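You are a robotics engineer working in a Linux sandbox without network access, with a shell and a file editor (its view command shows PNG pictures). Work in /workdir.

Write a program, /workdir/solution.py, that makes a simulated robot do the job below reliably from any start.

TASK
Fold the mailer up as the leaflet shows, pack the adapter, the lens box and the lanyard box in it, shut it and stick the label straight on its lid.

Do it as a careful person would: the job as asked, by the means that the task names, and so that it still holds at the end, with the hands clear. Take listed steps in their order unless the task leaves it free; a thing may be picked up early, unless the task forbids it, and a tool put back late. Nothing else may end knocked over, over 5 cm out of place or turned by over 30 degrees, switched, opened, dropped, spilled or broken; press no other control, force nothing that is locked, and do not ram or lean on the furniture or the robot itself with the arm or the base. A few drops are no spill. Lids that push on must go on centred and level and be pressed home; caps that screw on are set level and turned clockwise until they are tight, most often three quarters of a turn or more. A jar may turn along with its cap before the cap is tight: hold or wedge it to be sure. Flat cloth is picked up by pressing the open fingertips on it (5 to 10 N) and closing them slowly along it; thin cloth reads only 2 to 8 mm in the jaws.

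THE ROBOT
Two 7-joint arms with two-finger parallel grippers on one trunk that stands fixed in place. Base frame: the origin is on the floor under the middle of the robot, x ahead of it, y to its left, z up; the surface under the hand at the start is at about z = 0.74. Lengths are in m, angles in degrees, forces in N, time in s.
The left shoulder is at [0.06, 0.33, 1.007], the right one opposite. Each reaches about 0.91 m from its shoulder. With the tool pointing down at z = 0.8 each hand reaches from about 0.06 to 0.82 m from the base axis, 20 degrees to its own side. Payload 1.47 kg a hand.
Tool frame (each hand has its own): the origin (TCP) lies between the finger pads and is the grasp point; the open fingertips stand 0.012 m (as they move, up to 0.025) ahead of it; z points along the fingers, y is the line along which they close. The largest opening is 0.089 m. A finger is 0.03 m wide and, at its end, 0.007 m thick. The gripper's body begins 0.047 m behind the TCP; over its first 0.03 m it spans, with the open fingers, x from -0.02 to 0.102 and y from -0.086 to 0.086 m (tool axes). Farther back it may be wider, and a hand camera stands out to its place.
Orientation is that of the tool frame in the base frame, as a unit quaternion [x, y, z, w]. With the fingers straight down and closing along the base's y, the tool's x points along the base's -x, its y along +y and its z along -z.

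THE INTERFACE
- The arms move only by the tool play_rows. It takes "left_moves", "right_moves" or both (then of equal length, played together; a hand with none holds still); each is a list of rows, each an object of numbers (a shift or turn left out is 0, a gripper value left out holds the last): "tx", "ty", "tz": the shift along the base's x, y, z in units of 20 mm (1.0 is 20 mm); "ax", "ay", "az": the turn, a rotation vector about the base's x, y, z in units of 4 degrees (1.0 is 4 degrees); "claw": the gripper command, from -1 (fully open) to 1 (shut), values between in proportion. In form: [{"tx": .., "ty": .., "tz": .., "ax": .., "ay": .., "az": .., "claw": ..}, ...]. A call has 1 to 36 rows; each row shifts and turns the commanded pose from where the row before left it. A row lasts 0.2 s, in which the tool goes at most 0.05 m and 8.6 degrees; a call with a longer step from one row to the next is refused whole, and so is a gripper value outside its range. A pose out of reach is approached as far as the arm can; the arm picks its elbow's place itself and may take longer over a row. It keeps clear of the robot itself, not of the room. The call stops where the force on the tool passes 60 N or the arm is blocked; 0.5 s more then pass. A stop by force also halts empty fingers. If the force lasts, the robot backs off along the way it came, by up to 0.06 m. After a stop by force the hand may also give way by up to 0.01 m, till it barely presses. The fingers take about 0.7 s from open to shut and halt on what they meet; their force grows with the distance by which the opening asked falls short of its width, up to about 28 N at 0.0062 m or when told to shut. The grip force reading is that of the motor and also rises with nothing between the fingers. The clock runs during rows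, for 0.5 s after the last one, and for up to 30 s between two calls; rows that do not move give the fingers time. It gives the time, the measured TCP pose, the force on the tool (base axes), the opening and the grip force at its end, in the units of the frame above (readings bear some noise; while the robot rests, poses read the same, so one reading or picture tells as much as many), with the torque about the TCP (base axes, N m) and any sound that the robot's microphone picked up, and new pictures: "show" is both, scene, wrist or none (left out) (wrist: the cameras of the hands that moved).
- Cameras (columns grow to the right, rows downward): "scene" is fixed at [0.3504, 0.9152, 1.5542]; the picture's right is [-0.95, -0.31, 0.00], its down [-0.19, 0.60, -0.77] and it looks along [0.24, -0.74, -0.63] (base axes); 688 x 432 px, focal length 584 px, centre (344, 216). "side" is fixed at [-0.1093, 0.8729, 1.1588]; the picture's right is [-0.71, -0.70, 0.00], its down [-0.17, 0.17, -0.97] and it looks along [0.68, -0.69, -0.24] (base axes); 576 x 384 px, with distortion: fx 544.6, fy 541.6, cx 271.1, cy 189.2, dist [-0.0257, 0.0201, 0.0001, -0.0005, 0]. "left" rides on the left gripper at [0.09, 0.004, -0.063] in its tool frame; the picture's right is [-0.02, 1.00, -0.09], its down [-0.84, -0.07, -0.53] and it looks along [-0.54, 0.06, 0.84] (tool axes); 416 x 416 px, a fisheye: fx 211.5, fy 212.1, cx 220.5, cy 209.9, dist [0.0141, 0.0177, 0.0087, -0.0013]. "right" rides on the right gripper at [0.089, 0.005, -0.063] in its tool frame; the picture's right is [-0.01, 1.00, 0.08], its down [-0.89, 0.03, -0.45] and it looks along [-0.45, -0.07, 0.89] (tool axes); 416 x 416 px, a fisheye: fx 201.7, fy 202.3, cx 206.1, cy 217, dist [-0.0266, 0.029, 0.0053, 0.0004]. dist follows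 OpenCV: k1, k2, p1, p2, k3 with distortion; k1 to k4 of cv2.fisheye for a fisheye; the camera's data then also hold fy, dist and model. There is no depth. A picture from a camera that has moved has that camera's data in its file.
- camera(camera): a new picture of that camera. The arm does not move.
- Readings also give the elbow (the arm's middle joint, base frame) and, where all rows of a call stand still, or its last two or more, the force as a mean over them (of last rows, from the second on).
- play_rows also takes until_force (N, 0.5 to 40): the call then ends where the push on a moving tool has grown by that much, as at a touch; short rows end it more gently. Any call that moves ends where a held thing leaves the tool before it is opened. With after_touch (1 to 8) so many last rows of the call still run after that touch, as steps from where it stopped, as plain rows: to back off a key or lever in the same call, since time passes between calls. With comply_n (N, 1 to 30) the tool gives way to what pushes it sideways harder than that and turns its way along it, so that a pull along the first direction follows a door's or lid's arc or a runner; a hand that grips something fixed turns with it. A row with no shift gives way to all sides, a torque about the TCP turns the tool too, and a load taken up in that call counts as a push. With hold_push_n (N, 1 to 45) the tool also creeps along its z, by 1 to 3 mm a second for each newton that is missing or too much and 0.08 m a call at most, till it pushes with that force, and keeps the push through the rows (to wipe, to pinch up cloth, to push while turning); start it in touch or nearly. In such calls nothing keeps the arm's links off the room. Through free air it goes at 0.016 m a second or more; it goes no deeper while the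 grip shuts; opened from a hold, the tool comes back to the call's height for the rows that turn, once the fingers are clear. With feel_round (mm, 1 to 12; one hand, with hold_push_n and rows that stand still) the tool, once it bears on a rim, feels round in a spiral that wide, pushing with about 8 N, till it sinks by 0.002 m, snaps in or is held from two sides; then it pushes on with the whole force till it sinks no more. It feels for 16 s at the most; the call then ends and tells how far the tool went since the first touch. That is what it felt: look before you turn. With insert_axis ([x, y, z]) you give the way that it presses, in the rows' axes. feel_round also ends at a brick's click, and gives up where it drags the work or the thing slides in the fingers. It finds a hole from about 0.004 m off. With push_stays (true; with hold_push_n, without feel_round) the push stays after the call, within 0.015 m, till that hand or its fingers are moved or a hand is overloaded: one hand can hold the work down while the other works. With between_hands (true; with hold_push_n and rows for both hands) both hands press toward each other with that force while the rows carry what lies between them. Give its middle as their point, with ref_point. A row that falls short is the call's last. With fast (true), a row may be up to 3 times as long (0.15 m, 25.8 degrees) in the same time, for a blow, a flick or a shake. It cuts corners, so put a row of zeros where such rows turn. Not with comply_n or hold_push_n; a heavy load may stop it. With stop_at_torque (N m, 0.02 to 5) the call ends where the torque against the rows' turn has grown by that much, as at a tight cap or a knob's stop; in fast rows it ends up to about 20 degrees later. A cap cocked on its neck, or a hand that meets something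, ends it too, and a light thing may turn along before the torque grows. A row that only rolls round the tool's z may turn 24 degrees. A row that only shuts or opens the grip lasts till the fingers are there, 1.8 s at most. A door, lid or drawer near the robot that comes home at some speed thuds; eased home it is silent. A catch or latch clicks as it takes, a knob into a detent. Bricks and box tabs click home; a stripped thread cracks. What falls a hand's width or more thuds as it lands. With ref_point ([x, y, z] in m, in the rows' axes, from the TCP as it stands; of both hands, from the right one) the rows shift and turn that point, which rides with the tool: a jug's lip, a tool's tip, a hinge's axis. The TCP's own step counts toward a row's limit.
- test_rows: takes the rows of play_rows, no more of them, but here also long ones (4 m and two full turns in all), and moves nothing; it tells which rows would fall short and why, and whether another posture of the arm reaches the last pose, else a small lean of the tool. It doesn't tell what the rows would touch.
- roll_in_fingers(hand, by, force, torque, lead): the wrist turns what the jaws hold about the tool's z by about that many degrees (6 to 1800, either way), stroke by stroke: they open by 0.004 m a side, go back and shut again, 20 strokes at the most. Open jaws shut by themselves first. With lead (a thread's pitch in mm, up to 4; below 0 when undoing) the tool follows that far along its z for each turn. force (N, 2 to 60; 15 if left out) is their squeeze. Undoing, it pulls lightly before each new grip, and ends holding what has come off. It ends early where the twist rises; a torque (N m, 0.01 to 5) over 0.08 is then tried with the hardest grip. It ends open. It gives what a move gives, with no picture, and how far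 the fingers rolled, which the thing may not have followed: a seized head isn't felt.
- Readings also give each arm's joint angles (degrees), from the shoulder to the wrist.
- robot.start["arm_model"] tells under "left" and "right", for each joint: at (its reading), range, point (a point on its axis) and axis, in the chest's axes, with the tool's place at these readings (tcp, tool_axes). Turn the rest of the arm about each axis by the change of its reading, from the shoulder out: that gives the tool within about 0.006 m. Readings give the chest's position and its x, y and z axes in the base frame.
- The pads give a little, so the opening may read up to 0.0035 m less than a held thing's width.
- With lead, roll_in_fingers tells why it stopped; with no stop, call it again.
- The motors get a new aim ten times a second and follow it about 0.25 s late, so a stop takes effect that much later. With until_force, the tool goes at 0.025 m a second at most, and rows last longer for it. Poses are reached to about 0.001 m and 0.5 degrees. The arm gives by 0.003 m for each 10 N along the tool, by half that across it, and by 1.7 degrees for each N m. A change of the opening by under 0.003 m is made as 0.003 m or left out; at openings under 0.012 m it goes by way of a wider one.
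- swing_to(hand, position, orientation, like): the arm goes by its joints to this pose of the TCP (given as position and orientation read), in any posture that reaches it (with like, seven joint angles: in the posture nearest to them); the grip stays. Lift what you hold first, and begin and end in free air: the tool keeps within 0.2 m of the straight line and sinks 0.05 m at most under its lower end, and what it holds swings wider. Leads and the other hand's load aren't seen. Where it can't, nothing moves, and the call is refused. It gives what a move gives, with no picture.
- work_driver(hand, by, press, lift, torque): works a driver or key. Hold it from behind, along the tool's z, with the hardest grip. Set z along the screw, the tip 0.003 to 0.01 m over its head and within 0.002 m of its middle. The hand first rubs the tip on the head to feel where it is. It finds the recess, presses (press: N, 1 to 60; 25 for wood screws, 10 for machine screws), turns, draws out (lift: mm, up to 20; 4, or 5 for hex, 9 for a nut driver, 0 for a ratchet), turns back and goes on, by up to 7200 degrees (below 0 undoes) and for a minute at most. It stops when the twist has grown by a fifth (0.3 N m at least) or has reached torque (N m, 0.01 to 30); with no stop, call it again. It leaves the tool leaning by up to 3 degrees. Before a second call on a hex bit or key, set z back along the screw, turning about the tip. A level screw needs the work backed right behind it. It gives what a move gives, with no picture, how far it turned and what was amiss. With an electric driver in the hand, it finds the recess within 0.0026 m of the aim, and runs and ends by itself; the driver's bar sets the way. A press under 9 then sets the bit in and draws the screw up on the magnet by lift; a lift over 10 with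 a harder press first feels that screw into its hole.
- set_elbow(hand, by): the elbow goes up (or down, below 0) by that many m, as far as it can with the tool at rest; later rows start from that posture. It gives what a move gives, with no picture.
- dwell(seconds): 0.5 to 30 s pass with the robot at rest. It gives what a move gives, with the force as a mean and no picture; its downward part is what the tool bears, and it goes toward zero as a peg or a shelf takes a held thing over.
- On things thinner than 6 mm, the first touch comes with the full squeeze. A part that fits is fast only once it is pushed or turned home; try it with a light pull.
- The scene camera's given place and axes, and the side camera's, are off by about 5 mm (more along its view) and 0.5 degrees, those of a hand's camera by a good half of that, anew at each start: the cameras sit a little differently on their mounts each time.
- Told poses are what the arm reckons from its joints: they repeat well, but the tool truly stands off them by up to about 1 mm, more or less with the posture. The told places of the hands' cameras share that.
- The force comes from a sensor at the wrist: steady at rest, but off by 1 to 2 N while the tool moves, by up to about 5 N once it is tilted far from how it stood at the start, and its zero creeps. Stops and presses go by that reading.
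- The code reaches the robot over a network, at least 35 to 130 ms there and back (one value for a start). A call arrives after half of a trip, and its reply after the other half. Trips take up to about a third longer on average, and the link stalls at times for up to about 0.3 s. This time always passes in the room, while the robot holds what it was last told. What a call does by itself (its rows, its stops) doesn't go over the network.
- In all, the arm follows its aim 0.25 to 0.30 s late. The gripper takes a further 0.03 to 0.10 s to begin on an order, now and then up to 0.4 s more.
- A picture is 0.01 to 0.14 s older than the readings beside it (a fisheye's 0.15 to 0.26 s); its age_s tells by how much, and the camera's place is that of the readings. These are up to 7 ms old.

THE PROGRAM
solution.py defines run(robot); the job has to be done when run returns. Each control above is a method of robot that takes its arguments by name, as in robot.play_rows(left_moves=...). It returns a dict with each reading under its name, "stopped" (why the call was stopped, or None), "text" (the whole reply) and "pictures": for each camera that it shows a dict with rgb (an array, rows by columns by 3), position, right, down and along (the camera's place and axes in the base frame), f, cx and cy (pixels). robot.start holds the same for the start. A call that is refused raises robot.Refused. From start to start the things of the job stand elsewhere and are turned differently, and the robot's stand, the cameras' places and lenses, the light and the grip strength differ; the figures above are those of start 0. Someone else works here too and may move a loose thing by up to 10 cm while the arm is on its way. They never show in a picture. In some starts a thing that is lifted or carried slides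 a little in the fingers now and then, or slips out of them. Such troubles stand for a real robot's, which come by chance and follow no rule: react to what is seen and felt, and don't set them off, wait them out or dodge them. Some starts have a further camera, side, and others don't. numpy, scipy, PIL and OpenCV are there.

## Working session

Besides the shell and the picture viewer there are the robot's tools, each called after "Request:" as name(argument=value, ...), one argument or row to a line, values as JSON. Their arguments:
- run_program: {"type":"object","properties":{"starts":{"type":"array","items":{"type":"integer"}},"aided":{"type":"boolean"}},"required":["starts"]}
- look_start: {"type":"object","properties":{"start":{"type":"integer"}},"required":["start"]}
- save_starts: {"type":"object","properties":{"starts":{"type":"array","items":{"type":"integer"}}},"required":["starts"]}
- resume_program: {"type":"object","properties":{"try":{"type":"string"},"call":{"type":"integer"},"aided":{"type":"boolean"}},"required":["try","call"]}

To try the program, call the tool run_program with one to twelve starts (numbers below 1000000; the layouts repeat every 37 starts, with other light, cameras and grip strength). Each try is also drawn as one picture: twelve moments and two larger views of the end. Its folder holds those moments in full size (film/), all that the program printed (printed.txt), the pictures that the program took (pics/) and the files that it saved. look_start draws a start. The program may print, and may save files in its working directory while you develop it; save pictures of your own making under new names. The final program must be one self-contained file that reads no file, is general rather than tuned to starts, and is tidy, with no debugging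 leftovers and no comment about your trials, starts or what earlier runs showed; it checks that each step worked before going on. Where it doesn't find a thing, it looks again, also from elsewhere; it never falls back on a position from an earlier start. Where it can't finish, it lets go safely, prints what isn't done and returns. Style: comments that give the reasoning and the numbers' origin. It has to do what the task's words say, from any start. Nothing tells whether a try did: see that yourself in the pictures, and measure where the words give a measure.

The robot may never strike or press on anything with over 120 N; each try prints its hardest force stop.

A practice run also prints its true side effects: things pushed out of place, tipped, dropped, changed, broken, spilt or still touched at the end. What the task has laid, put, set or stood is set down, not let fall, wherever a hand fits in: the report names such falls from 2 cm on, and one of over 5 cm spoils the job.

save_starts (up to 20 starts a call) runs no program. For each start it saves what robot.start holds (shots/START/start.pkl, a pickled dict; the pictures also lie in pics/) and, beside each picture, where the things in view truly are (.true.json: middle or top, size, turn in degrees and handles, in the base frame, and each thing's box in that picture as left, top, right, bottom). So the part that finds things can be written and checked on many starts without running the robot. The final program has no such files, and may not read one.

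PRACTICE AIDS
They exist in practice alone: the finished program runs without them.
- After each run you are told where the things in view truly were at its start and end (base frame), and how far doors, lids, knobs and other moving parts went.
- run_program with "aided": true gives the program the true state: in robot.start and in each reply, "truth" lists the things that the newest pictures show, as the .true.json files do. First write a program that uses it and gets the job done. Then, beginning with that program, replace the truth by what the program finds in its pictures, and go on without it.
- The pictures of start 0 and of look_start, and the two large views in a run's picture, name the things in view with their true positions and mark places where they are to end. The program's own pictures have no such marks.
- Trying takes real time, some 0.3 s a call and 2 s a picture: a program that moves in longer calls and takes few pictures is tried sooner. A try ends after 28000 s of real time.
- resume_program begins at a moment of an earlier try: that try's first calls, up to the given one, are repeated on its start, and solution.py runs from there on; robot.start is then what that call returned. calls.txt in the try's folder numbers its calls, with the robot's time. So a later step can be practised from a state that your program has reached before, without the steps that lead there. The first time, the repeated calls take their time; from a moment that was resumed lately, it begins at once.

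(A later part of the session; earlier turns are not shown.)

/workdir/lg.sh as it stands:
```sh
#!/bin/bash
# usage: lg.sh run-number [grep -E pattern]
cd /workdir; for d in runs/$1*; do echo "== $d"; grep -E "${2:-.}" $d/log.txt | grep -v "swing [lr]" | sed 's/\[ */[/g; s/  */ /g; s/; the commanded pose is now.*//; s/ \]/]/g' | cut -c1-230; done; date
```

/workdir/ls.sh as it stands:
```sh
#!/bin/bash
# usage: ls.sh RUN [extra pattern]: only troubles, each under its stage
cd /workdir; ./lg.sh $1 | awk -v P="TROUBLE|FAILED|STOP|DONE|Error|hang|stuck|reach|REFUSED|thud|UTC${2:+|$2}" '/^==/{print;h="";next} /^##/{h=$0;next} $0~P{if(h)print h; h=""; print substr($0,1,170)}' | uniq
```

Request:
run_program(
  starts=[0,3,7,8,11,14,15,22,25,31],
  aided=true,
)

```text
start 0: the program ran to its end; ended at 899 s after 499 calls; force stops 0; side effects: none; picture: runs/078_start0/film.png
truly, at the start (base frame, m): mailer middle [0.585, -0.047, 0.741], turned -89.0 degrees; adapter middle [0.747, 0.438, 0.756], turned 23.0 degrees; mailer inside top [0.589, -0.047, 0.743], turned -89.0 degrees; lens box middle [0.664, 0.383, 0.754], turned 123.0 degrees; lanyard box middle [0.58, 0.317, 0.752], turned 15.0 degrees; label middle [0.601, -0.356, 0.815], turned -122.0 degrees; mailer front wall middle [0.509, -0.048, 0.741], turned to 0.0 degrees (shut 90.0, open 0.0); mailer right outer wall middle [0.586, -0.169, 0.741], turned to -0.0 degrees (shut 90.0, open 0.0); mailer right front ear middle [0.512, -0.158, 0.741], turned to -0.0 degrees (shut 90.0, open 0.0); mailer back wall middle [0.66, -0.045, 0.741], turned to -0.0 degrees (shut 90.0, open 0.0); mailer right wall top middle [0.587, -0.201, 0.741], turned to -0.0 degrees (shut 90.0, open 0.0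); mailer right back ear middle [0.66, -0.155, 0.741], turned to 0.0 degrees (shut 90.0, open 0.0); mailer right inner wall middle [0.587, -0.233, 0.741], turned to -0.0 degrees (shut 90.0, open 0.0); mailer left front ear middle [0.509, 0.062, 0.741], turned to -0.0 degrees (shut 90.0, open 0.0); mailer left outer wall middle [0.583, 0.076, 0.741], turned to -0.0 degrees (shut 90.0, open 0.0); mailer lid middle [0.734, -0.044, 0.741], turned to -0.0 degrees (shut 90.0, open 0.0)
truly, at the end (base frame, m): mailer middle [0.544, 0.0, 0.741], turned -90.0 degrees; adapter middle [0.547, 0.001, 0.755], turned 90.0 degrees; mailer inside top [0.548, 0.0, 0.743], turned -90.0 degrees; lens box middle [0.548, -0.051, 0.753], turned -89.0 degrees; lanyard box middle [0.546, 0.052, 0.751], turned -91.0 degrees; label middle [0.542, -0.015, 0.799], turned -96.0 degrees; mailer left wall top middle [0.545, 0.09, 0.799], turned to 94.3 degrees (shut 90.0, open 0.0); mailer left lid wing middle [0.546, 0.081, 0.776], turned to 92.7 degrees (shut 90.0, open 0.0); mailer left outer wall middle [0.545, 0.094, 0.77], turned to 89.5 degrees (shut 90.0, open 0.0); mailer left inner wall middle [0.545, 0.086, 0.771], turned to 85.0 degrees (shut 90.0, open 0.0); mailer left back ear middle [0.57, 0.09, 0.768], turned to 89.4 degrees (shut 90.0, open 0.0); mailer left front ear middle [0.518, 0.09, 0.769], turned to 89.4 degrees (shut 90.0, open 0.0); mailer lid middle [0.544, 0.0, 0.797], turned to 91.5 degrees (shut 90.0, open 0.0); mailer back wall middle [0.59, 0.0, 0.77], turned to 91.3 degrees (shut 90.0, open 0.0); mailer front wall middle [0.497, 0.0, 0.77], turned to 89.1 degrees (shut 90.0, open 0.0); mailer tuck flap middle [0.5, 0.0, 0.769], turned to 88.1 degrees (shut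 90.0, open 0.0)
truly, parts that move: mailer front wall turns from 90 (shut) to 0 (open) degrees: 0 at the start, 0 to 149.1 on the way, 89.1 at the end; mailer right outer wall turns from 90 (shut) to 0 (open) degrees: -0 at the start, -1.9 to 90.4 on the way, 89.5 at the end; mailer right front ear turns from 90 (shut) to 0 (open) degrees: -0 at the start, -36.6 to 150.7 on the way, 89.4 at the end; mailer back wall turns from 90 (shut) to 0 (open) degrees: -0 at the start, -0 to 150.2 on the way, 91.3 at the end; mailer right wall top turns from 90 (shut) to 0 (open) degrees: -0 at the start, -0.6 to 99.4 on the way, 94.6 at the end; mailer right back ear turns from 90 (shut) to 0 (open) degrees: 0 at the start, -32.7 to 151.5 on the way, 89.4 at the end; mailer right inner wall turns from 90 (shut) to 0 (open) degrees: -0 at the start, -1.5 to 98 on the way, 84.6 at the end; mailer left front ear turns from 90 (shut) to 0 (open) degrees: -0 at the start, -36.6 to 151.6 on the way, 89.4 at the end

start 3: the program ran to its end; ended at 859 s after 453 calls; force stops 0; side effects: none; picture: runs/078_start3/film.png
truly, at the start (base frame, m): mailer middle [0.532, 0.009, 0.741], turned -115.0 degrees; adapter middle [0.497, 0.399, 0.756], turned 119.0 degrees; mailer inside top [0.535, 0.008, 0.743], turned -115.0 degrees; lens box middle [0.401, 0.361, 0.755], turned 22.0 degrees; lanyard box middle [0.597, 0.384, 0.752], turned -85.0 degrees; label middle [0.628, -0.334, 0.815], turned -52.0 degrees; mailer right front ear middle [0.418, -0.058, 0.741], turned to -0.0 degrees (shut 90.0, open 0.0); mailer right outer wall middle [0.479, -0.101, 0.741], turned to -0.0 degrees (shut 90.0, open 0.0); mailer right wall top middle [0.466, -0.131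, 0.741], turned to -0.0 degrees (shut 90.0, open 0.0); mailer front wall middle [0.464, 0.042, 0.741], turned to 0.0 degrees (shut 90.0, open 0.0); mailer right inner wall middle [0.452, -0.159, 0.741], turned to -0.0 degrees (shut 90.0, open 0.0); mailer right back ear middle [0.552, -0.122, 0.741], turned to 0.0 degrees (shut 90.0, open 0.0); mailer back wall middle [0.6, -0.023, 0.741], turned to -0.0 degrees (shut 90.0, open 0.0); picking tray middle [0.505, 0.377, 0.744], turned -78.0 degrees; mailer right lid wing middle [0.623, -0.147, 0.741], turned to 0.0 degrees (shut 90.0, open 0.0); mailer left front ear middle [0.512, 0.14, 0.741], turned to -0.0 degrees (shut 90.0, open 0.0)
truly, at the end (base frame, m): mailer middle [0.491, 0.036, 0.741], turned -94.0 degrees; adapter middle [0.498, 0.042, 0.755], turned -93.0 degrees; mailer inside top [0.495, 0.036, 0.743], turned -94.0 degrees; lens box middle [0.496, -0.017, 0.754], turned -93.0 degrees; lanyard box middle [0.503, 0.092, 0.751], turned 86.0 degrees; label middle [0.628, -0.334, 0.815], turned -52.0 degrees; mailer lid middle [0.491, 0.036, 0.799], turned to 88.8 degrees (shut 90.0, open 0.0); mailer right wall top middle [0.484, -0.054, 0.799], turned to 94.6 degrees (shut 90.0, open 0.0); mailer left wall top middle [0.498, 0.126, 0.799], turned to 94.2 degrees (shut 90.0, open 0.0); mailer tuck flap middle [0.447, 0.04, 0.774], turned to 90.8 degrees (shut 90.0, open 0.0); mailer front wall middle [0.444, 0.04, 0.77], turned to 89.3 degrees (shut 90.0, open 0.0); mailer back wall middle [0.537, 0.033, 0.77], turned to 91.0 degrees (shut 90.0, open 0.0); mailer right lid wing middle [0.486, -0.044, 0.778], turned to 92.7 degrees (shut 90.0, open 0.0); mailer left lid wing middle [0.498, 0.118,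 0.778], turned to 91.3 degrees (shut 90.0, open 0.0); label feeder middle [0.67, -0.301, 0.777], turned -52.0 degrees; mailer right inner wall middle [0.484, -0.05, 0.77], turned to 84.6 degrees (shut 90.0, open 0.0)
truly, parts that move: mailer right front ear turns from 90 (shut) to 0 (open) degrees: -0 at the start, -30.6 to 151.4 on the way, 89.4 at the end; mailer right outer wall turns from 90 (shut) to 0 (open) degrees: -0 at the start, -0 to 90.4 on the way, 89.5 at the end; mailer right wall top turns from 90 (shut) to 0 (open) degrees: -0 at the start, -0.4 to 99.3 on the way, 94.6 at the end; mailer front wall turns from 90 (shut) to 0 (open) degrees: 0 at the start, 0 to 147.7 on the way, 89.3 at the end; mailer right inner wall turns from 90 (shut) to 0 (open) degrees: -0 at the start, -0.7 to 86.8 on the way, 84.6 at the end; mailer right back ear turns from 90 (shut) to 0 (open) degrees: 0 at the start, -8 to 157.1 on the way, 89.4 at the end; mailer back wall turns from 90 (shut) to 0 (open) degrees: -0 at the start, -0 to 142.1 on the way, 91 at the end; mailer right lid wing turns from 90 (shut) to 0 (open) degrees: 0 at the start, -4.4 to 163.4 on the way, 92.7 at the end

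start 7: the program ran to its end; ended at 455 s after 240 calls; force stops 2, the hardest at 66 N; side effects: none; picture: runs/078_start7/film.png
truly, at the start (base frame, m): mailer middle [0.57, -0.02, 0.736], turned 135.0 degrees; adapter middle [0.515, 0.421, 0.753], turned -135.0 degrees; mailer inside top [0.567, -0.023, 0.737], turned 135.0 degrees; lens box middle [0.52, 0.325, 0.75], turned 32.0 degrees; lanyard box middle [0.548, 0.249, 0.748], turned -102.0 degrees; label middle [0.555, -0.272, 0.81], turned -109.0 degrees; picking tray middle [0.53, 0.348, 0.74], turned 179.0 degrees; mailer back wall middle [0.516, -0.074, 0.736], turned to -0.0 degrees (shut 90.0, open 0.0); mailer lid middle [0.464, -0.125, 0.736], turned to -0.0 degrees (shut 90.0, open 0.0); mailer right lid wing middle [0.392, -0.052, 0.736], turned to 0.0 degrees (shut 90.0, open 0.0); mailer right back ear middle [0.44, 0.006, 0.736], turned to 0.0 degrees (shut 90.0, open 0.0); mailer tuck flap middle [0.414, -0.175, 0.736], turned to -0.0 degrees (shut 90.0, open 0.0); mailer right outer wall middle [0.484, 0.067, 0.736], turned to -0.0 degrees (shut 90.0, open 0.0); mailer right inner wall middle [0.439, 0.112, 0.736], turned to -0.0 degrees (shut 90.0, open 0.0); mailer right wall top middle [0.461, 0.09, 0.736], turned to -0.0 degrees (shut 90.0, open 0.0); mailer right front ear middle [0.546, 0.11, 0.736], turned to -0.0 degrees (shut 90.0, open 0.0)
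truly, at the end (base frame, m): mailer middle [0.5, -0.014, 0.736], turned -123.0 degrees; adapter middle [0.515, 0.421, 0.753], turned -135.0 degrees; mailer inside top [0.504, -0.016, 0.737], turned -123.0 degrees; lens box middle [0.52, 0.325, 0.75], turned 32.0 degrees; lanyard box middle [0.548, 0.249, 0.748], turned -102.0 degrees; label middle [0.56, -0.223, 0.811], turned -134.0 degrees; mailer tuck flap middle [0.583, -0.067, 0.901], turned to -0.2 degrees (shut 90.0, open 0.0); mailer right lid wing middle [0.51, -0.142, 0.834], turned to 0.1 degrees (shut 90.0, open 0.0); mailer lid middle [0.565, -0.056, 0.834], turned to 0.8 degrees (shut 90.0, open 0.0); picking tray middle [0.53, 0.348, 0.74], turned 179.0 degrees; mailer right back ear middle [0.49, -0.137, 0.761], turned to -9.0 degrees (shut 90.0, open 0.0); mailer left lid wing middle [0.621, 0.031, 0.834], turned to 0.6 degrees (shut 90.0, open 0.0); label feeder middle [0.594, -0.27, 0.772], turned -124.0 degrees; mailer back wall middle [0.547, -0.044, 0.764], turned to 72.1 degrees (shut 90.0, open 0.0); mailer right outer wall middle [0.434, -0.117, 0.736], turned to 0.7 degrees (shut 90.0, open 0.0); mailer right front ear middle [0.395, -0.076, 0.763], turned to -15.8 degrees (shut 90.0, open 0.0)
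truly, parts that move: mailer back wall turns from 90 (shut) to 0 (open) degrees: -0 at the start, -0 to 148.3 on the way, 72.1 at the end; mailer lid turns from 90 (shut) to 0 (open) degrees: -0 at the start, -0 to 10 on the way, 0.8 at the end; mailer right lid wing turns from 90 (shut) to 0 (open) degrees: 0 at the start, -2.9 to 1.4 on the way, 0.1 at the end; mailer right back ear turns from 90 (shut) to 0 (open) degrees: 0 at the start, -25.4 to 4 on the way, -9 at the end; mailer tuck flap turns from 90 (shut) to 0 (open) degrees: -0 at the start, -3.4 to 2.1 on the way, -0.2 at the end; mailer right outer wall turns from 90 (shut) to 0 (open) degrees: -0 at the start, -0 to 10.8 on the way, 0.7 at the end; mailer right inner wall turns from 90 (shut) to 0 (open) degrees: -0 at the start, -0.8 to 3.1 on the way, 1.2 at the end; mailer right wall top turns from 90 (shut) to 0 (open) degrees: -0 at the start, -0.6 to 4.3 on the way, 1.2 at the end

start 8: the program ran to its end; ended at 896 s after 474 calls; force stops 0; side effects: none; picture: runs/078_start8/film.png
truly, at the start (base frame, m): mailer middle [0.529, -0.221, 0.75], turned -71.0 degrees; adapter middle [0.579, 0.084, 0.765], turned 52.0 degrees; mailer inside top [0.533, -0.22, 0.751], turned -71.0 degrees; lens box middle [0.631, 0.14, 0.763], turned -168.0 degrees; lanyard box middle [0.707, 0.195, 0.761], turned -129.0 degrees; label middle [0.44, -0.524, 0.824], turned -122.0 degrees; mailer right front ear middle [0.495, -0.349, 0.75], turned to -0.0 degrees (shut 90.0, open 0.0); mailer front wall middle [0.458, -0.246, 0.75], turned to 0.0 degrees (shut 90.0, open 0.0); mailer right outer wall middle [0.569, -0.337, 0.75], turned to -0.0 degrees (shut 90.0, open 0.0);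 mailer right wall top middle [0.58, -0.367, 0.75], turned to -0.0 degrees (shut 90.0, open 0.0); label feeder middle [0.485, -0.552, 0.786], turned -122.0 degrees; mailer right inner wall middle [0.59, -0.397, 0.75], turned to -0.0 degrees (shut 90.0, open 0.0); mailer left front ear middle [0.423, -0.141, 0.75], turned to -0.0 degrees (shut 90.0, open 0.0); mailer right back ear middle [0.635, -0.301, 0.75], turned to 0.0 degrees (shut 90.0, open 0.0); mailer back wall middle [0.601, -0.196, 0.75], turned to -0.0 degrees (shut 90.0, open 0.0); mailer left outer wall middle [0.489, -0.105, 0.75], turned to -0.0 degrees (shut 90.0, open 0.0)
truly, at the end (base frame, m): mailer middle [0.488, -0.153, 0.75], turned -99.0 degrees; adapter middle [0.496, -0.151, 0.764], turned -98.0 degrees; mailer inside top [0.492, -0.153, 0.751], turned -99.0 degrees; lens box middle [0.488, -0.206, 0.762], turned 83.0 degrees; lanyard box middle [0.502, -0.1, 0.76], turned -99.0 degrees; label middle [0.484, -0.168, 0.81], turned -103.0 degrees; mailer left wall top middle [0.502, -0.063, 0.808], turned to 94.2 degrees (shut 90.0, open 0.0); mailer left lid wing middle [0.501, -0.073, 0.788], turned to 93.1 degrees (shut 90.0, open 0.0); mailer left inner wall middle [0.502, -0.067, 0.779], turned to 85.0 degrees (shut 90.0, open 0.0); mailer left outer wall middle [0.503, -0.06, 0.779], turned to 89.5 degrees (shut 90.0, open 0.0); mailer left back ear middle [0.528, -0.068, 0.777], turned to 89.4 degrees (shut 90.0, open 0.0); mailer lid middle [0.488, -0.153, 0.808], turned to 88.2 degrees (shut 90.0, open 0.0); mailer left front ear middle [0.476, -0.059, 0.778], turned to 89.4 degrees (shut 90.0, open 0.0); mailer back wall middle [0.533, -0.16, 0.779], turned to 91.0 degrees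 (shut 90.0, open 0.0); mailer tuck flap middle [0.445, -0.146, 0.783], turned to 91.3 degrees (shut 90.0, open 0.0); mailer front wall middle [0.442, -0.145, 0.779], turned to 89.2 degrees (shut 90.0, open 0.0)
truly, parts that move: mailer right front ear turns from 90 (shut) to 0 (open) degrees: -0 at the start, -52.7 to 150.5 on the way, 89.4 at the end; mailer front wall turns from 90 (shut) to 0 (open) degrees: 0 at the start, 0 to 153.3 on the way, 89.2 at the end; mailer right outer wall turns from 90 (shut) to 0 (open) degrees: -0 at the start, -4.7 to 90.4 on the way, 89.5 at the end; mailer right wall top turns from 90 (shut) to 0 (open) degrees: -0 at the start, -0.6 to 99.5 on the way, 94.2 at the end; mailer right inner wall turns from 90 (shut) to 0 (open) degrees: -0 at the start, -0.9 to 87.3 on the way, 85 at the end; mailer left front ear turns from 90 (shut) to 0 (open) degrees: -0 at the start, -52.7 to 151.2 on the way, 89.4 at the end; mailer right back ear turns from 90 (shut) to 0 (open) degrees: 0 at the start, -8.2 to 155.4 on the way, 89.4 at the end; mailer back wall turns from 90 (shut) to 0 (open) degrees: -0 at the start, -0 to 142.3 on the way, 91 at the end

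start 11: the program ran to its end; ended at 554 s after 272 calls; force stops 0; side effects: none; picture: runs/078_start11/film.png
truly, at the start (base frame, m): mailer middle [0.573, 0.144, 0.735], turned -49.0 degrees; adapter middle [0.517, 0.613, 0.75], turned -41.0 degrees; mailer inside top [0.576, 0.146, 0.736], turned -49.0 degrees; lens box middle [0.495, 0.54, 0.748], turned 20.0 degrees; lanyard box middle [0.485, 0.409, 0.746], turned -59.0 degrees; label middle [0.674, -0.142, 0.809], turned -67.0 degrees; picking tray middle [0.508, 0.517, 0.738], turned 162.0 degrees; mailer front wall middle [0.516, 0.095, 0.735], turned to 0.0 degrees (shut 90.0, open 0.0); mailer right front ear middle [0.589, 0.012, 0.735], turned to -0.0 degrees (shut 90.0, open 0.0); mailer left inner wall middle [0.452, 0.285, 0.735], turned to -0.0 degrees (shut 90.0, open 0.0); mailer left front ear middle [0.446, 0.179, 0.735], turned to -0.0 degrees (shut 90.0, open 0.0); mailer left wall top middle [0.473, 0.261, 0.735], turned to -0.0 degrees (shut 90.0, open 0.0); mailer left back ear middle [0.558, 0.275, 0.735], turned to 0.0 degrees (shut 90.0, open 0.0); mailer right outer wall middle [0.653, 0.051, 0.735], turned to -0.0 degrees (shut 90.0, open 0.0); mailer left lid wing middle [0.619, 0.319, 0.735], turned to 0.0 degrees (shut 90.0, open 0.0); mailer left outer wall middle [0.494, 0.236, 0.735], turned to -0.0 degrees (shut 90.0, open 0.0)
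truly, at the end (base frame, m): mailer middle [0.556, 0.135, 0.735], turned -90.0 degrees; adapter middle [0.517, 0.613, 0.75], turned -41.0 degrees; mailer inside top [0.56, 0.135, 0.736], turned -90.0 degrees; lens box middle [0.495, 0.54, 0.748], turned 20.0 degrees; lanyard box middle [0.485, 0.409, 0.746], turned -59.0 degrees; label middle [0.673, 0.005, 0.763], turned -91.0 degrees; mailer right lid wing middle [0.609, 0.033, 0.837], turned to -1.2 degrees (shut 90.0, open 0.0); mailer right back ear middle [0.608, 0.026, 0.762], turned to -8.9 degrees (shut 90.0, open 0.0); mailer tuck flap middle [0.611, 0.136, 0.908], turned to -0.1 degrees (shut 90.0, open 0.0); mailer left lid wing middle [0.608, 0.238, 0.837], turned to 0.0 degrees (shut 90.0, open 0.0); mailer right inner wall middle [0.557, -0.051, 0.737], turned to 1.1 degrees (shut 90.0, open 0.0); mailer right wall top middle [0.557, -0.019, 0.736], turned to 1.0 degrees (shut 90.0, open 0.0); mailer right outer wall middle [0.557, 0.013, 0.735], turned to 0.8 degrees (shut 90.0, open 0.0); label feeder middle [0.734, -0.004, 0.771], turned -99.0 degrees; mailer right front ear middle [0.499, 0.027, 0.761], turned to -26.5 degrees (shut 90.0, open 0.0); mailer lid middle [0.608, 0.135, 0.838], turned to 0.5 degrees (shut 90.0, open 0.0)
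truly, parts that move: mailer front wall turns from 90 (shut) to 0 (open) degrees: 0 at the start, 0 to 154 on the way, 85 at the end; mailer right front ear turns from 90 (shut) to 0 (open) degrees: -0 at the start, -55.5 to 0.5 on the way, -26.5 at the end; mailer left inner wall turns from 90 (shut) to 0 (open) degrees: -0 at the start, -0.8 to 5.1 on the way, 0.1 at the end; mailer left front ear turns from 90 (shut) to 0 (open) degrees: -0 at the start, -55.5 to 149.9 on the way, 83.6 at the end; mailer left wall top turns from 90 (shut) to 0 (open) degrees: -0 at the start, -0.5 to 5.8 on the way, -0.1 at the end; mailer left back ear turns from 90 (shut) to 0 (open) degrees: 0 at the start, -22.4 to 136.5 on the way, 90.2 at the end; mailer right outer wall turns from 90 (shut) to 0 (open) degrees: -0 at the start, -0 to 10.8 on the way, 0.8 at the end; mailer left lid wing turns from 90 (shut) to 0 (open) degrees: 0 at the start, 0 to 0.8 on the way, 0 at the end

start 14: the program ran to its end; ended at 487 s after 279 calls; force stops 0; side effects: none; picture: runs/078_start14/film.png
truly, at the start (base frame, m): mailer middle [0.706, -0.222, 0.742], turned 121.0 degrees; adapter middle [0.815, 0.02, 0.758], turned -32.0 degrees; mailer inside top [0.703, -0.224, 0.744], turned 121.0 degrees; lens box middle [0.72, 0.102, 0.755], turned 145.0 degrees; lanyard box middle [0.685, 0.149, 0.755], turned 147.0 degrees; label middle [0.589, -0.518, 0.816], turned -73.0 degrees; mailer tuck flap middle [0.519, -0.337, 0.742], turned to -0.0 degrees (shut 90.0, open 0.0); mailer lid middle [0.579, -0.3, 0.742], turned to -0.0 degrees (shut 90.0, open 0.0); label feeder middle [0.639, -0.502, 0.778], turned -73.0 degrees; mailer left lid wing middle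 [0.633, -0.388, 0.742], turned to 0.0 degrees (shut 90.0, open 0.0); mailer right lid wing middle [0.525, -0.212, 0.742], turned to 0.0 degrees (shut 90.0, open 0.0); mailer back wall middle [0.642, -0.262, 0.742], turned to -0.0 degrees (shut 90.0, open 0.0); mailer left back ear middle [0.701, -0.355, 0.742], turned to 0.0 degrees (shut 90.0, open 0.0); mailer right back ear middle [0.586, -0.167, 0.742], turned to 0.0 degrees (shut 90.0, open 0.0); mailer left outer wall middle [0.77, -0.327, 0.742], turned to -0.0 degrees (shut 90.0, open 0.0); mailer right outer wall middle [0.642, -0.118, 0.742], turned to -0.0 degrees (shut 90.0, open 0.0)
truly, at the end (base frame, m): mailer middle [0.584, -0.182, 0.742], turned -84.0 degrees; adapter middle [0.822, 0.013, 0.758], turned -4.0 degrees; mailer inside top [0.588, -0.182, 0.744], turned -84.0 degrees; lens box middle [0.731, 0.093, 0.755], turned 147.0 degrees; lanyard box middle [0.694, 0.138, 0.755], turned 148.0 degrees; label middle [0.589, -0.518, 0.816], turned -73.0 degrees; mailer right lid wing middle [0.674, -0.275, 0.84], turned to 0.4 degrees (shut 90.0, open 0.0); mailer right back ear middle [0.653, -0.285, 0.768], turned to -5.5 degrees (shut 90.0, open 0.0); mailer right inner wall middle [0.605, -0.367, 0.745], turned to 1.3 degrees (shut 90.0, open 0.0); mailer right wall top middle [0.601, -0.336, 0.743], turned to 1.3 degrees (shut 90.0, open 0.0); mailer right outer wall middle [0.598, -0.304, 0.743], turned to 0.8 degrees (shut 90.0, open 0.0); label feeder middle [0.639, -0.502, 0.778], turned -73.0 degrees; mailer right front ear middle [0.54, -0.296, 0.769], turned to -26.5 degrees (shut 90.0, open 0.0); mailer left inner wall middle [0.566, -0.024, 0.808], turned to 1.3 degrees (shut 90.0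, open 0.0); mailer lid middle [0.663, -0.173, 0.84], turned to -0.7 degrees (shut 90.0, open 0.0); mailer tuck flap middle [0.685, -0.171, 0.906], turned to -0.2 degrees (shut 90.0, open 0.0)
truly, parts that move: mailer tuck flap turns from 90 (shut) to 0 (open) degrees: -0 at the start, -3.7 to 1.9 on the way, -0.2 at the end; mailer lid turns from 90 (shut) to 0 (open) degrees: -0 at the start, -0.7 to 10 on the way, -0.7 at the end; mailer left lid wing turns from 90 (shut) to 0 (open) degrees: 0 at the start, 0 to 1.3 on the way, 1.3 at the end; mailer right lid wing turns from 90 (shut) to 0 (open) degrees: 0 at the start, 0 to 1.4 on the way, 0.4 at the end; mailer back wall turns from 90 (shut) to 0 (open) degrees: -0 at the start, -0 to 145.7 on the way, 71.9 at the end; mailer left back ear turns from 90 (shut) to 0 (open) degrees: 0 at the start, -4.8 to 136.5 on the way, 75.8 at the end; mailer right back ear turns from 90 (shut) to 0 (open) degrees: 0 at the start, -18.6 to 4.9 on the way, -5.5 at the end; mailer left outer wall turns from 90 (shut) to 0 (open) degrees: -0 at the start, -0 to 88 on the way, 44.5 at the end

start 15: the program ran to its end; ended at 486 s after 261 calls; force stops 3, the hardest at 74 N; side effects: none; picture: runs/078_start15/film.png
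truly, at the start (base frame, m): mailer middle [0.569, 0.14, 0.747], turned -38.0 degrees; adapter middle [0.453, 0.477, 0.763], turned 177.0 degrees; mailer inside top [0.571, 0.143, 0.749], turned -38.0 degrees; lens box middle [0.537, 0.472, 0.761], turned -167.0 degrees; lanyard box middle [0.609, 0.506, 0.759], turned 33.0 degrees; label middle [0.549, -0.177, 0.821], turned -56.0 degrees; mailer right front ear middle [0.611, 0.014, 0.747], turned to -0.0 degrees (shut 90.0, open 0.0); mailer front wall middle [0.523, 0.08, 0.747], turned to 0.0 degrees (shut 90.0, open 0.0); label feeder middle [0.592, -0.147, 0.783], turned -56.0 degrees; picking tray middle [0.54, 0.501, 0.751], turned -84.0 degrees; mailer right outer wall middle [0.666, 0.065, 0.747], turned to -0.0 degrees (shut 90.0, open 0.0); mailer right wall top middle [0.691, 0.045, 0.747], turned to -0.0 degrees (shut 90.0, open 0.0); mailer right inner wall middle [0.716, 0.026, 0.747], turned to -0.0 degrees (shut 90.0, open 0.0); mailer left front ear middle [0.437, 0.149, 0.747], turned to -0.0 degrees (shut 90.0, open 0.0); mailer right back ear middle [0.701, 0.131, 0.747], turned to 0.0 degrees (shut 90.0, open 0.0); mailer back wall middle [0.615, 0.2, 0.747], turned to -0.0 degrees (shut 90.0, open 0.0)
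truly, at the end (base frame, m): mailer middle [0.51, 0.175, 0.747], turned -86.0 degrees; adapter middle [0.453, 0.477, 0.763], turned 177.0 degrees; mailer inside top [0.514, 0.175, 0.749], turned -86.0 degrees; lens box middle [0.537, 0.472, 0.761], turned -167.0 degrees; lanyard box middle [0.609, 0.506, 0.759], turned 33.0 degrees; label middle [0.557, -0.142, 0.821], turned -39.0 degrees; label feeder middle [0.59, -0.101, 0.783], turned -39.0 degrees; mailer left inner wall middle [0.499, 0.335, 0.812], turned to 1.3 degrees (shut 90.0, open 0.0); mailer right lid wing middle [0.605, 0.078, 0.841], turned to -1.0 degrees (shut 90.0, open 0.0); mailer right inner wall middle [0.523, -0.011, 0.749], turned to 1.2 degrees (shut 90.0, open 0.0); mailer right back ear middle [0.575, 0.069, 0.773], turned to -0.5 degrees (shut 90.0, open 0.0); mailer right wall top middle [0.52, 0.02, 0.748], turned to 1.1 degrees (shut 90.0, open 0.0); mailer left wall top middle [0.5, 0.313, 0.789], turned to 1.2 degrees (shut 90.0, open 0.0); mailer left lid wing middle [0.59, 0.283, 0.842], turned to 1.1 degrees (shut 90.0, open 0.0); mailer right outer wall middle [0.518, 0.053, 0.748], turned to 0.3 degrees (shut 90.0, open 0.0); mailer left outer wall middle [0.502, 0.289, 0.767], turned to 42.8 degrees (shut 90.0, open 0.0)
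truly, parts that move: mailer right front ear turns from 90 (shut) to 0 (open) degrees: -0 at the start, -45.1 to 0.7 on the way, -19.5 at the end; mailer front wall turns from 90 (shut) to 0 (open) degrees: 0 at the start, 0 to 151.3 on the way, 86 at the end; mailer right outer wall turns from 90 (shut) to 0 (open) degrees: -0 at the start, -0 to 10.7 on the way, 0.3 at the end; mailer right wall top turns from 90 (shut) to 0 (open) degrees: -0 at the start, -0.1 to 9.2 on the way, 1.1 at the end; mailer right inner wall turns from 90 (shut) to 0 (open) degrees: -0 at the start, -0 to 2.8 on the way, 1.2 at the end; mailer left front ear turns from 90 (shut) to 0 (open) degrees: -0 at the start, -45.1 to 149 on the way, 82.9 at the end; mailer right back ear turns from 90 (shut) to 0 (open) degrees: 0 at the start, -10.9 to 4.4 on the way, -0.5 at the end; mailer back wall turns from 90 (shut) to 0 (open) degrees: -0 at the start, -0 to 141.9 on the way, 66.2 at the end

start 22: the program ran to its end; ended at 523 s after 275 calls; force stops 0; side effects: wo tray was pushed out of place; picture: runs/078_start22/film.png
truly, at the start (base frame, m): mailer middle [0.606, -0.177, 0.735], turned -57.0 degrees; adapter middle [0.707, 0.088, 0.751], turned -122.0 degrees; mailer inside top [0.61, -0.175, 0.736], turned -57.0 degrees; lens box middle [0.774, 0.119, 0.748], turned -48.0 degrees; lanyard box middle [0.855, 0.114, 0.746], turned 7.0 degrees; label middle [0.545, -0.553, 0.809], turned -118.0 degrees; mailer front wall middle [0.543, -0.218, 0.735], turned to 0.0 degrees (shut 90.0, open 0.0); mailer right front ear middle [0.604, -0.309, 0.735], turned to -0.0 degrees (shut 90.0, open 0.0); mailer left front ear middle [0.484, -0.125, 0.735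], turned to -0.0 degrees (shut 90.0, open 0.0); mailer left inner wall middle [0.505, -0.021, 0.735], turned to -0.0 degrees (shut 90.0, open 0.0); mailer left wall top middle [0.522, -0.047, 0.735], turned to -0.0 degrees (shut 90.0, open 0.0); mailer right outer wall middle [0.673, -0.28, 0.735], turned to -0.0 degrees (shut 90.0, open 0.0); mailer left outer wall middle [0.539, -0.074, 0.735], turned to -0.0 degrees (shut 90.0, open 0.0); mailer right wall top middle [0.691, -0.307, 0.735], turned to -0.0 degrees (shut 90.0, open 0.0); mailer right inner wall middle [0.708, -0.333, 0.735], turned to -0.0 degrees (shut 90.0, open 0.0); mailer left back ear middle [0.608, -0.044, 0.735], turned to 0.0 degrees (shut 90.0, open 0.0)
truly, at the end (base frame, m): mailer middle [0.525, -0.121, 0.735], turned -86.0 degrees; adapter middle [0.708, 0.034, 0.751], turned -126.0 degrees; mailer inside top [0.529, -0.12, 0.736], turned -86.0 degrees; lens box middle [0.779, 0.036, 0.748], turned -54.0 degrees; lanyard box middle [0.858, 0.05, 0.746], turned 4.0 degrees; label middle [0.545, -0.553, 0.809], turned -118.0 degrees; mailer right lid wing middle [0.585, -0.22, 0.837], turned to -3.2 degrees (shut 90.0, open 0.0); mailer right back ear middle [0.584, -0.226, 0.762], turned to -9.8 degrees (shut 90.0, open 0.0); mailer tuck flap middle [0.581, -0.117, 0.908], turned to -0.1 degrees (shut 90.0, open 0.0); mailer left lid wing middle [0.57, -0.014, 0.837], turned to 0.0 degrees (shut 90.0, open 0.0); mailer right inner wall middle [0.538, -0.306, 0.736], turned to 1.1 degrees (shut 90.0, open 0.0); mailer right wall top middle [0.536, -0.275, 0.735], turned to 1.1 degrees (shut 90.0, open 0.0); mailer right outer wall middle [0.534, -0.243, 0.735], turned to 0.3 degrees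 (shut 90.0, open 0.0); mailer right front ear middle [0.477, -0.233, 0.761], turned to -16.9 degrees (shut 90.0, open 0.0); mailer lid middle [0.577, -0.117, 0.838], turned to -0.1 degrees (shut 90.0, open 0.0); mailer left inner wall middle [0.513, 0.052, 0.783], turned to -1.1 degrees (shut 90.0, open 0.0)
truly, parts that move: mailer front wall turns from 90 (shut) to 0 (open) degrees: 0 at the start, 0 to 149.9 on the way, 81.9 at the end; mailer right front ear turns from 90 (shut) to 0 (open) degrees: -0 at the start, -39.9 to -0 on the way, -16.9 at the end; mailer left front ear turns from 90 (shut) to 0 (open) degrees: -0 at the start, -39.9 to 150 on the way, 81.7 at the end; mailer left inner wall turns from 90 (shut) to 0 (open) degrees: -0 at the start, -1.2 to 4.4 on the way, -1.1 at the end; mailer left wall top turns from 90 (shut) to 0 (open) degrees: -0 at the start, -1.6 to 4.9 on the way, -1.2 at the end; mailer right outer wall turns from 90 (shut) to 0 (open) degrees: -0 at the start, -2.2 to 10.1 on the way, 0.3 at the end; mailer left outer wall turns from 90 (shut) to 0 (open) degrees: -0 at the start, -0 to 89.2 on the way, 19.8 at the end; mailer right wall top turns from 90 (shut) to 0 (open) degrees: -0 at the start, -0.7 to 3.9 on the way, 1.1 at the end

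start 25: the program ran to its end; ended at 962 s after 556 calls; force stops 0; side effects: none; picture: runs/078_start25/film.png
truly, at the start (base frame, m): mailer middle [0.557, 0.057, 0.732], turned -96.0 degrees; adapter middle [0.444, 0.429, 0.749], turned -61.0 degrees; mailer inside top [0.561, 0.056, 0.733], turned -96.0 degrees; lens box middle [0.516, 0.383, 0.746], turned 64.0 degrees; lanyard box middle [0.614, 0.336, 0.743], turned 18.0 degrees; label middle [0.706, -0.307, 0.806], turned -41.0 degrees; mailer right front ear middle [0.472, -0.045, 0.732], turned to -0.0 degrees (shut 90.0, open 0.0); mailer right outer wall middle [0.544, -0.065, 0.732], turned to -0.0 degrees (shut 90.0, open 0.0); mailer right wall top middle [0.541, -0.097, 0.732], turned to -0.0 degrees (shut 90.0, open 0.0); picking tray middle [0.533, 0.384, 0.735], turned -108.0 degrees; mailer front wall middle [0.482, 0.065, 0.732], turned to 0.0 degrees (shut 90.0, open 0.0); mailer right inner wall middle [0.538, -0.129, 0.732], turned to -0.0 degrees (shut 90.0, open 0.0); mailer right back ear middle [0.619, -0.06, 0.732], turned to 0.0 degrees (shut 90.0, open 0.0); mailer back wall middle [0.632, 0.049, 0.732], turned to -0.0 degrees (shut 90.0, open 0.0); mailer left front ear middle [0.495, 0.174, 0.732], turned to -0.0 degrees (shut 90.0, open 0.0); mailer left inner wall middle [0.576, 0.242, 0.732], turned to -0.0 degrees (shut 90.0, open 0.0)
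truly, at the end (base frame, m): mailer middle [0.523, 0.021, 0.732], turned -93.0 degrees; adapter middle [0.521, 0.027, 0.748], turned 88.0 degrees; mailer inside top [0.527, 0.02, 0.733], turned -93.0 degrees; lens box middle [0.525, -0.019, 0.745], turned -91.0 degrees; lanyard box middle [0.531, 0.085, 0.742], turned -94.0 degrees; label middle [0.706, -0.307, 0.806], turned -41.0 degrees; mailer lid middle [0.527, 0.021, 0.799], turned to 78.5 degrees (shut 90.0, open 0.0); mailer tuck flap middle [0.481, 0.023, 0.783], turned to 98.3 degrees (shut 90.0, open 0.0); mailer right wall top middle [0.519, -0.069, 0.789], turned to 94.4 degrees (shut 90.0, open 0.0); mailer left wall top middle [0.528, 0.111, 0.789], turned to 94.2 degrees (shut 90.0, open 0.0); mailer right lid wing middle [0.518, -0.06, 0.779], turned to 92.6 degrees (shut 90.0, open 0.0); mailer left lid wing middle [0.527, 0.102, 0.779], turned to 92.3 degrees (shut 90.0, open 0.0); mailer back wall middle [0.57, 0.018, 0.761], turned to 89.2 degrees (shut 90.0, open 0.0); mailer front wall middle [0.477, 0.023, 0.76], turned to 89.4 degrees (shut 90.0, open 0.0); mailer right inner wall middle [0.519, -0.066, 0.761], turned to 84.8 degrees (shut 90.0, open 0.0); mailer left inner wall middle [0.528, 0.107, 0.761], turned to 85.1 degrees (shut 90.0, open 0.0)
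truly, parts that move: mailer right front ear turns from 90 (shut) to 0 (open) degrees: -0 at the start, -46.2 to 149 on the way, 89.4 at the end; mailer right outer wall turns from 90 (shut) to 0 (open) degrees: -0 at the start, -0 to 90.4 on the way, 89.5 at the end; mailer right wall top turns from 90 (shut) to 0 (open) degrees: -0 at the start, -0.4 to 98.9 on the way, 94.4 at the end; mailer front wall turns from 90 (shut) to 0 (open) degrees: 0 at the start, 0 to 151.5 on the way, 89.4 at the end; mailer right inner wall turns from 90 (shut) to 0 (open) degrees: -0 at the start, -0.7 to 99.8 on the way, 84.8 at the end; mailer right back ear turns from 90 (shut) to 0 (open) degrees: 0 at the start, -39.8 to 155.1 on the way, 89.4 at the end; mailer back wall turns from 90 (shut) to 0 (open) degrees: -0 at the start, -0 to 151.9 on the way, 89.2 at the end; mailer left front ear turns from 90 (shut) to 0 (open) degrees: -0 at the start, -46.2 to 149.6 on the way, 89.4 at the end

start 31: the program ran to its end; ended at 469 s after 242 calls; force stops 3, the hardest at 68 N; side effects: none; picture: runs/078_start31/film.png
truly, at the start (base frame, m): mailer middle [0.469, 0.052, 0.746], turned -90.0 degrees; adapter middle [0.519, 0.421, 0.763], turned -13.0 degrees; mailer inside top [0.473, 0.052, 0.748], turned -90.0 degrees; lens box middle [0.423, 0.389, 0.76], turned 154.0 degrees; lanyard box middle [0.604, 0.48, 0.758], turned 66.0 degrees; label middle [0.527, -0.247, 0.82], turned -69.0 degrees; picking tray middle [0.536, 0.425, 0.75], turned -67.0 degrees; mailer left inner wall middle [0.469, 0.239, 0.746], turned to -0.0 degrees (shut 90.0, open 0.0); mailer right outer wall middle [0.469, -0.07, 0.746], turned to -0.0 degrees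 (shut 90.0, open 0.0); mailer right front ear middle [0.395, -0.058, 0.746], turned to -0.0 degrees (shut 90.0, open 0.0); mailer right wall top middle [0.469, -0.103, 0.746], turned to -0.0 degrees (shut 90.0, open 0.0); mailer right back ear middle [0.543, -0.058, 0.746], turned to 0.0 degrees (shut 90.0, open 0.0); mailer front wall middle [0.394, 0.052, 0.746], turned to 0.0 degrees (shut 90.0, open 0.0); mailer back wall middle [0.545, 0.052, 0.746], turned to -0.0 degrees (shut 90.0, open 0.0); mailer right inner wall middle [0.469, -0.134, 0.746], turned to -0.0 degrees (shut 90.0, open 0.0); mailer left wall top middle [0.469, 0.207, 0.746], turned to -0.0 degrees (shut 90.0, open 0.0)
truly, at the end (base frame, m): mailer middle [0.493, 0.083, 0.746], turned -83.0 degrees; adapter middle [0.519, 0.421, 0.763], turned -13.0 degrees; mailer inside top [0.497, 0.083, 0.748], turned -83.0 degrees; lens box middle [0.423, 0.389, 0.76], turned 154.0 degrees; lanyard box middle [0.604, 0.48, 0.758], turned 66.0 degrees; label middle [0.538, -0.212, 0.82], turned -56.0 degrees; label feeder middle [0.582, -0.182, 0.782], turned -56.0 degrees; mailer right lid wing middle [0.587, -0.009, 0.843], turned to -3.7 degrees (shut 90.0, open 0.0); mailer left inner wall middle [0.473, 0.24, 0.813], turned to 1.3 degrees (shut 90.0, open 0.0); mailer right inner wall middle [0.517, -0.102, 0.748], turned to 1.2 degrees (shut 90.0, open 0.0); mailer right back ear middle [0.564, -0.019, 0.772], turned to -5.7 degrees (shut 90.0, open 0.0); mailer right wall top middle [0.513, -0.071, 0.747], turned to 1.1 degrees (shut 90.0, open 0.0); mailer left lid wing middle [0.56, 0.195, 0.843], turned to 0.4 degrees (shut 90.0, open 0.0); mailer left wall top middle [0.476, 0.219, 0.79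], turned to 1.3 degrees (shut 90.0, open 0.0); mailer right outer wall middle [0.509, -0.039, 0.747], turned to 0.4 degrees (shut 90.0, open 0.0); mailer left outer wall middle [0.479, 0.196, 0.767], turned to 44.4 degrees (shut 90.0, open 0.0)
truly, parts that move: mailer left inner wall turns from 90 (shut) to 0 (open) degrees: -0 at the start, -1.9 to 4.5 on the way, 1.3 at the end; mailer right outer wall turns from 90 (shut) to 0 (open) degrees: -0 at the start, -0 to 11.4 on the way, 0.4 at the end; mailer right front ear turns from 90 (shut) to 0 (open) degrees: -0 at the start, -44 to 0.8 on the way, -19.2 at the end; mailer right wall top turns from 90 (shut) to 0 (open) degrees: -0 at the start, -0.1 to 4 on the way, 1.1 at the end; mailer right back ear turns from 90 (shut) to 0 (open) degrees: 0 at the start, -19.4 to 5 on the way, -5.7 at the end; mailer front wall turns from 90 (shut) to 0 (open) degrees: 0 at the start, 0 to 150.9 on the way, 85.9 at the end; mailer back wall turns from 90 (shut) to 0 (open) degrees: -0 at the start, -0 to 145.9 on the way, 70.4 at the end; mailer right inner wall turns from 90 (shut) to 0 (open) degrees: -0 at the start, -0 to 2.3 on the way, 1.2 at the end
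```

```bash
cd /workdir; for s in 0 3 8 25; do ./ls.sh 078_start$s 'label|skew' | awk -v s=$s '/^==/{p=($2=="runs/078_start" s)} p'; done
```

```text
== runs/078_start0
## 4 fold the back wall call 96 t=186
 [126] STOP stopped in row 5 (right hand): the held thing left the tool
## 15 lay the label on the lid call 407 t=761
skew 90
label 15.81 1.61 0.82 0.97
label 14.58 -0.18 -0.39 0.99
## 16 press the label on straight call 442 t=811
label 15.88 -2.08 -5.32 0.98
TROUBLE Trouble('the label is askew')
label 15.61 -2.16 -5.39 0.97
TROUBLE Trouble('the label is askew')
label 15.42 -2.16 -5.29 0.97
TROUBLE Trouble('the label is askew')
FAILED Trouble('the label is askew')
== runs/078_start3
## 4 fold the back wall call 98 t=200
 [129] STOP stopped in row 4 (right hand): the held thing left the tool
## 14 shut the lid call 380 t=759
 [390] STOP stopped in row 3 (left hand): the held thing left the tool
## 15 lay the label on the lid call 405 t=797
skew 30
 [410] STOP stopped in row 14 (right hand): the arm was blocked (hand on something outside)
TROUBLE Trouble('stopped in row 14 (right hand): the arm was blocked (hand on something outside)
 [419] STOP stopped in row 3 (right hand): the arm was blocked (hand on something outside)
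 [420] STOP stopped in row 2 (right hand): the arm was blocked (hand on something outside)
skew 30
 [425] STOP stopped in row 14 (right hand): the arm was blocked
TROUBLE Trouble('stopped in row 14 (right hand): the arm was blocked
 [434] STOP stopped in row 3 (right hand): the arm was blocked (hand on something outside)
 [435] STOP stopped in row 2 (right hand): the arm was blocked (hand on something outside)
skew 30
 [440] STOP stopped in row 14 (right hand): the arm was blocked
TROUBLE Trouble('stopped in row 14 (right hand): the arm was blocked
 [449] STOP stopped in row 3 (right hand): the arm was blocked (hand on something outside)
 [450] STOP stopped in row 2 (right hand): the arm was blocked (hand on something outside)
FAILED Trouble('stopped in row 14 (right hand): the arm was blocked
== runs/078_start8
## 4 fold the back wall call 95 t=191
 [124] STOP stopped in row 4 (right hand): the held thing left the tool
## 14 shut the lid call 383 t=748
 [391] STOP stopped in row 13 (left hand): the held thing left the tool
TROUBLE Trouble('the lid is not down')
## 15 lay the label on the lid call 428 t=817
skew 90
label 16.48 0.36 0.59 0.97
label 12.56 0.03 0.08 0.98
## 16 press the label on straight call 466 t=876
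label 15.66 -2.29 -3.64 0.99
DONE 895.7 1397.19
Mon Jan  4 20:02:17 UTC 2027
== runs/078_start25
## 4 fold the back wall call 100 t=189
 [131] STOP stopped in row 4 (right hand): the held thing left the tool
## 10 pack the adapter call 307 t=571
TROUBLE Trouble('it met something on the way down')
## 14 shut the lid call 477 t=857
 [485] STOP stopped in row 13 (left hand): the held thing left the tool
 [492] STOP stopped in row 4 (left hand): the held thing left the tool
TROUBLE Trouble('the lid is not down')
FAILED Trouble('the lid is not down')
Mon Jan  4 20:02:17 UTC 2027
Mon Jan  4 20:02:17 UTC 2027
```

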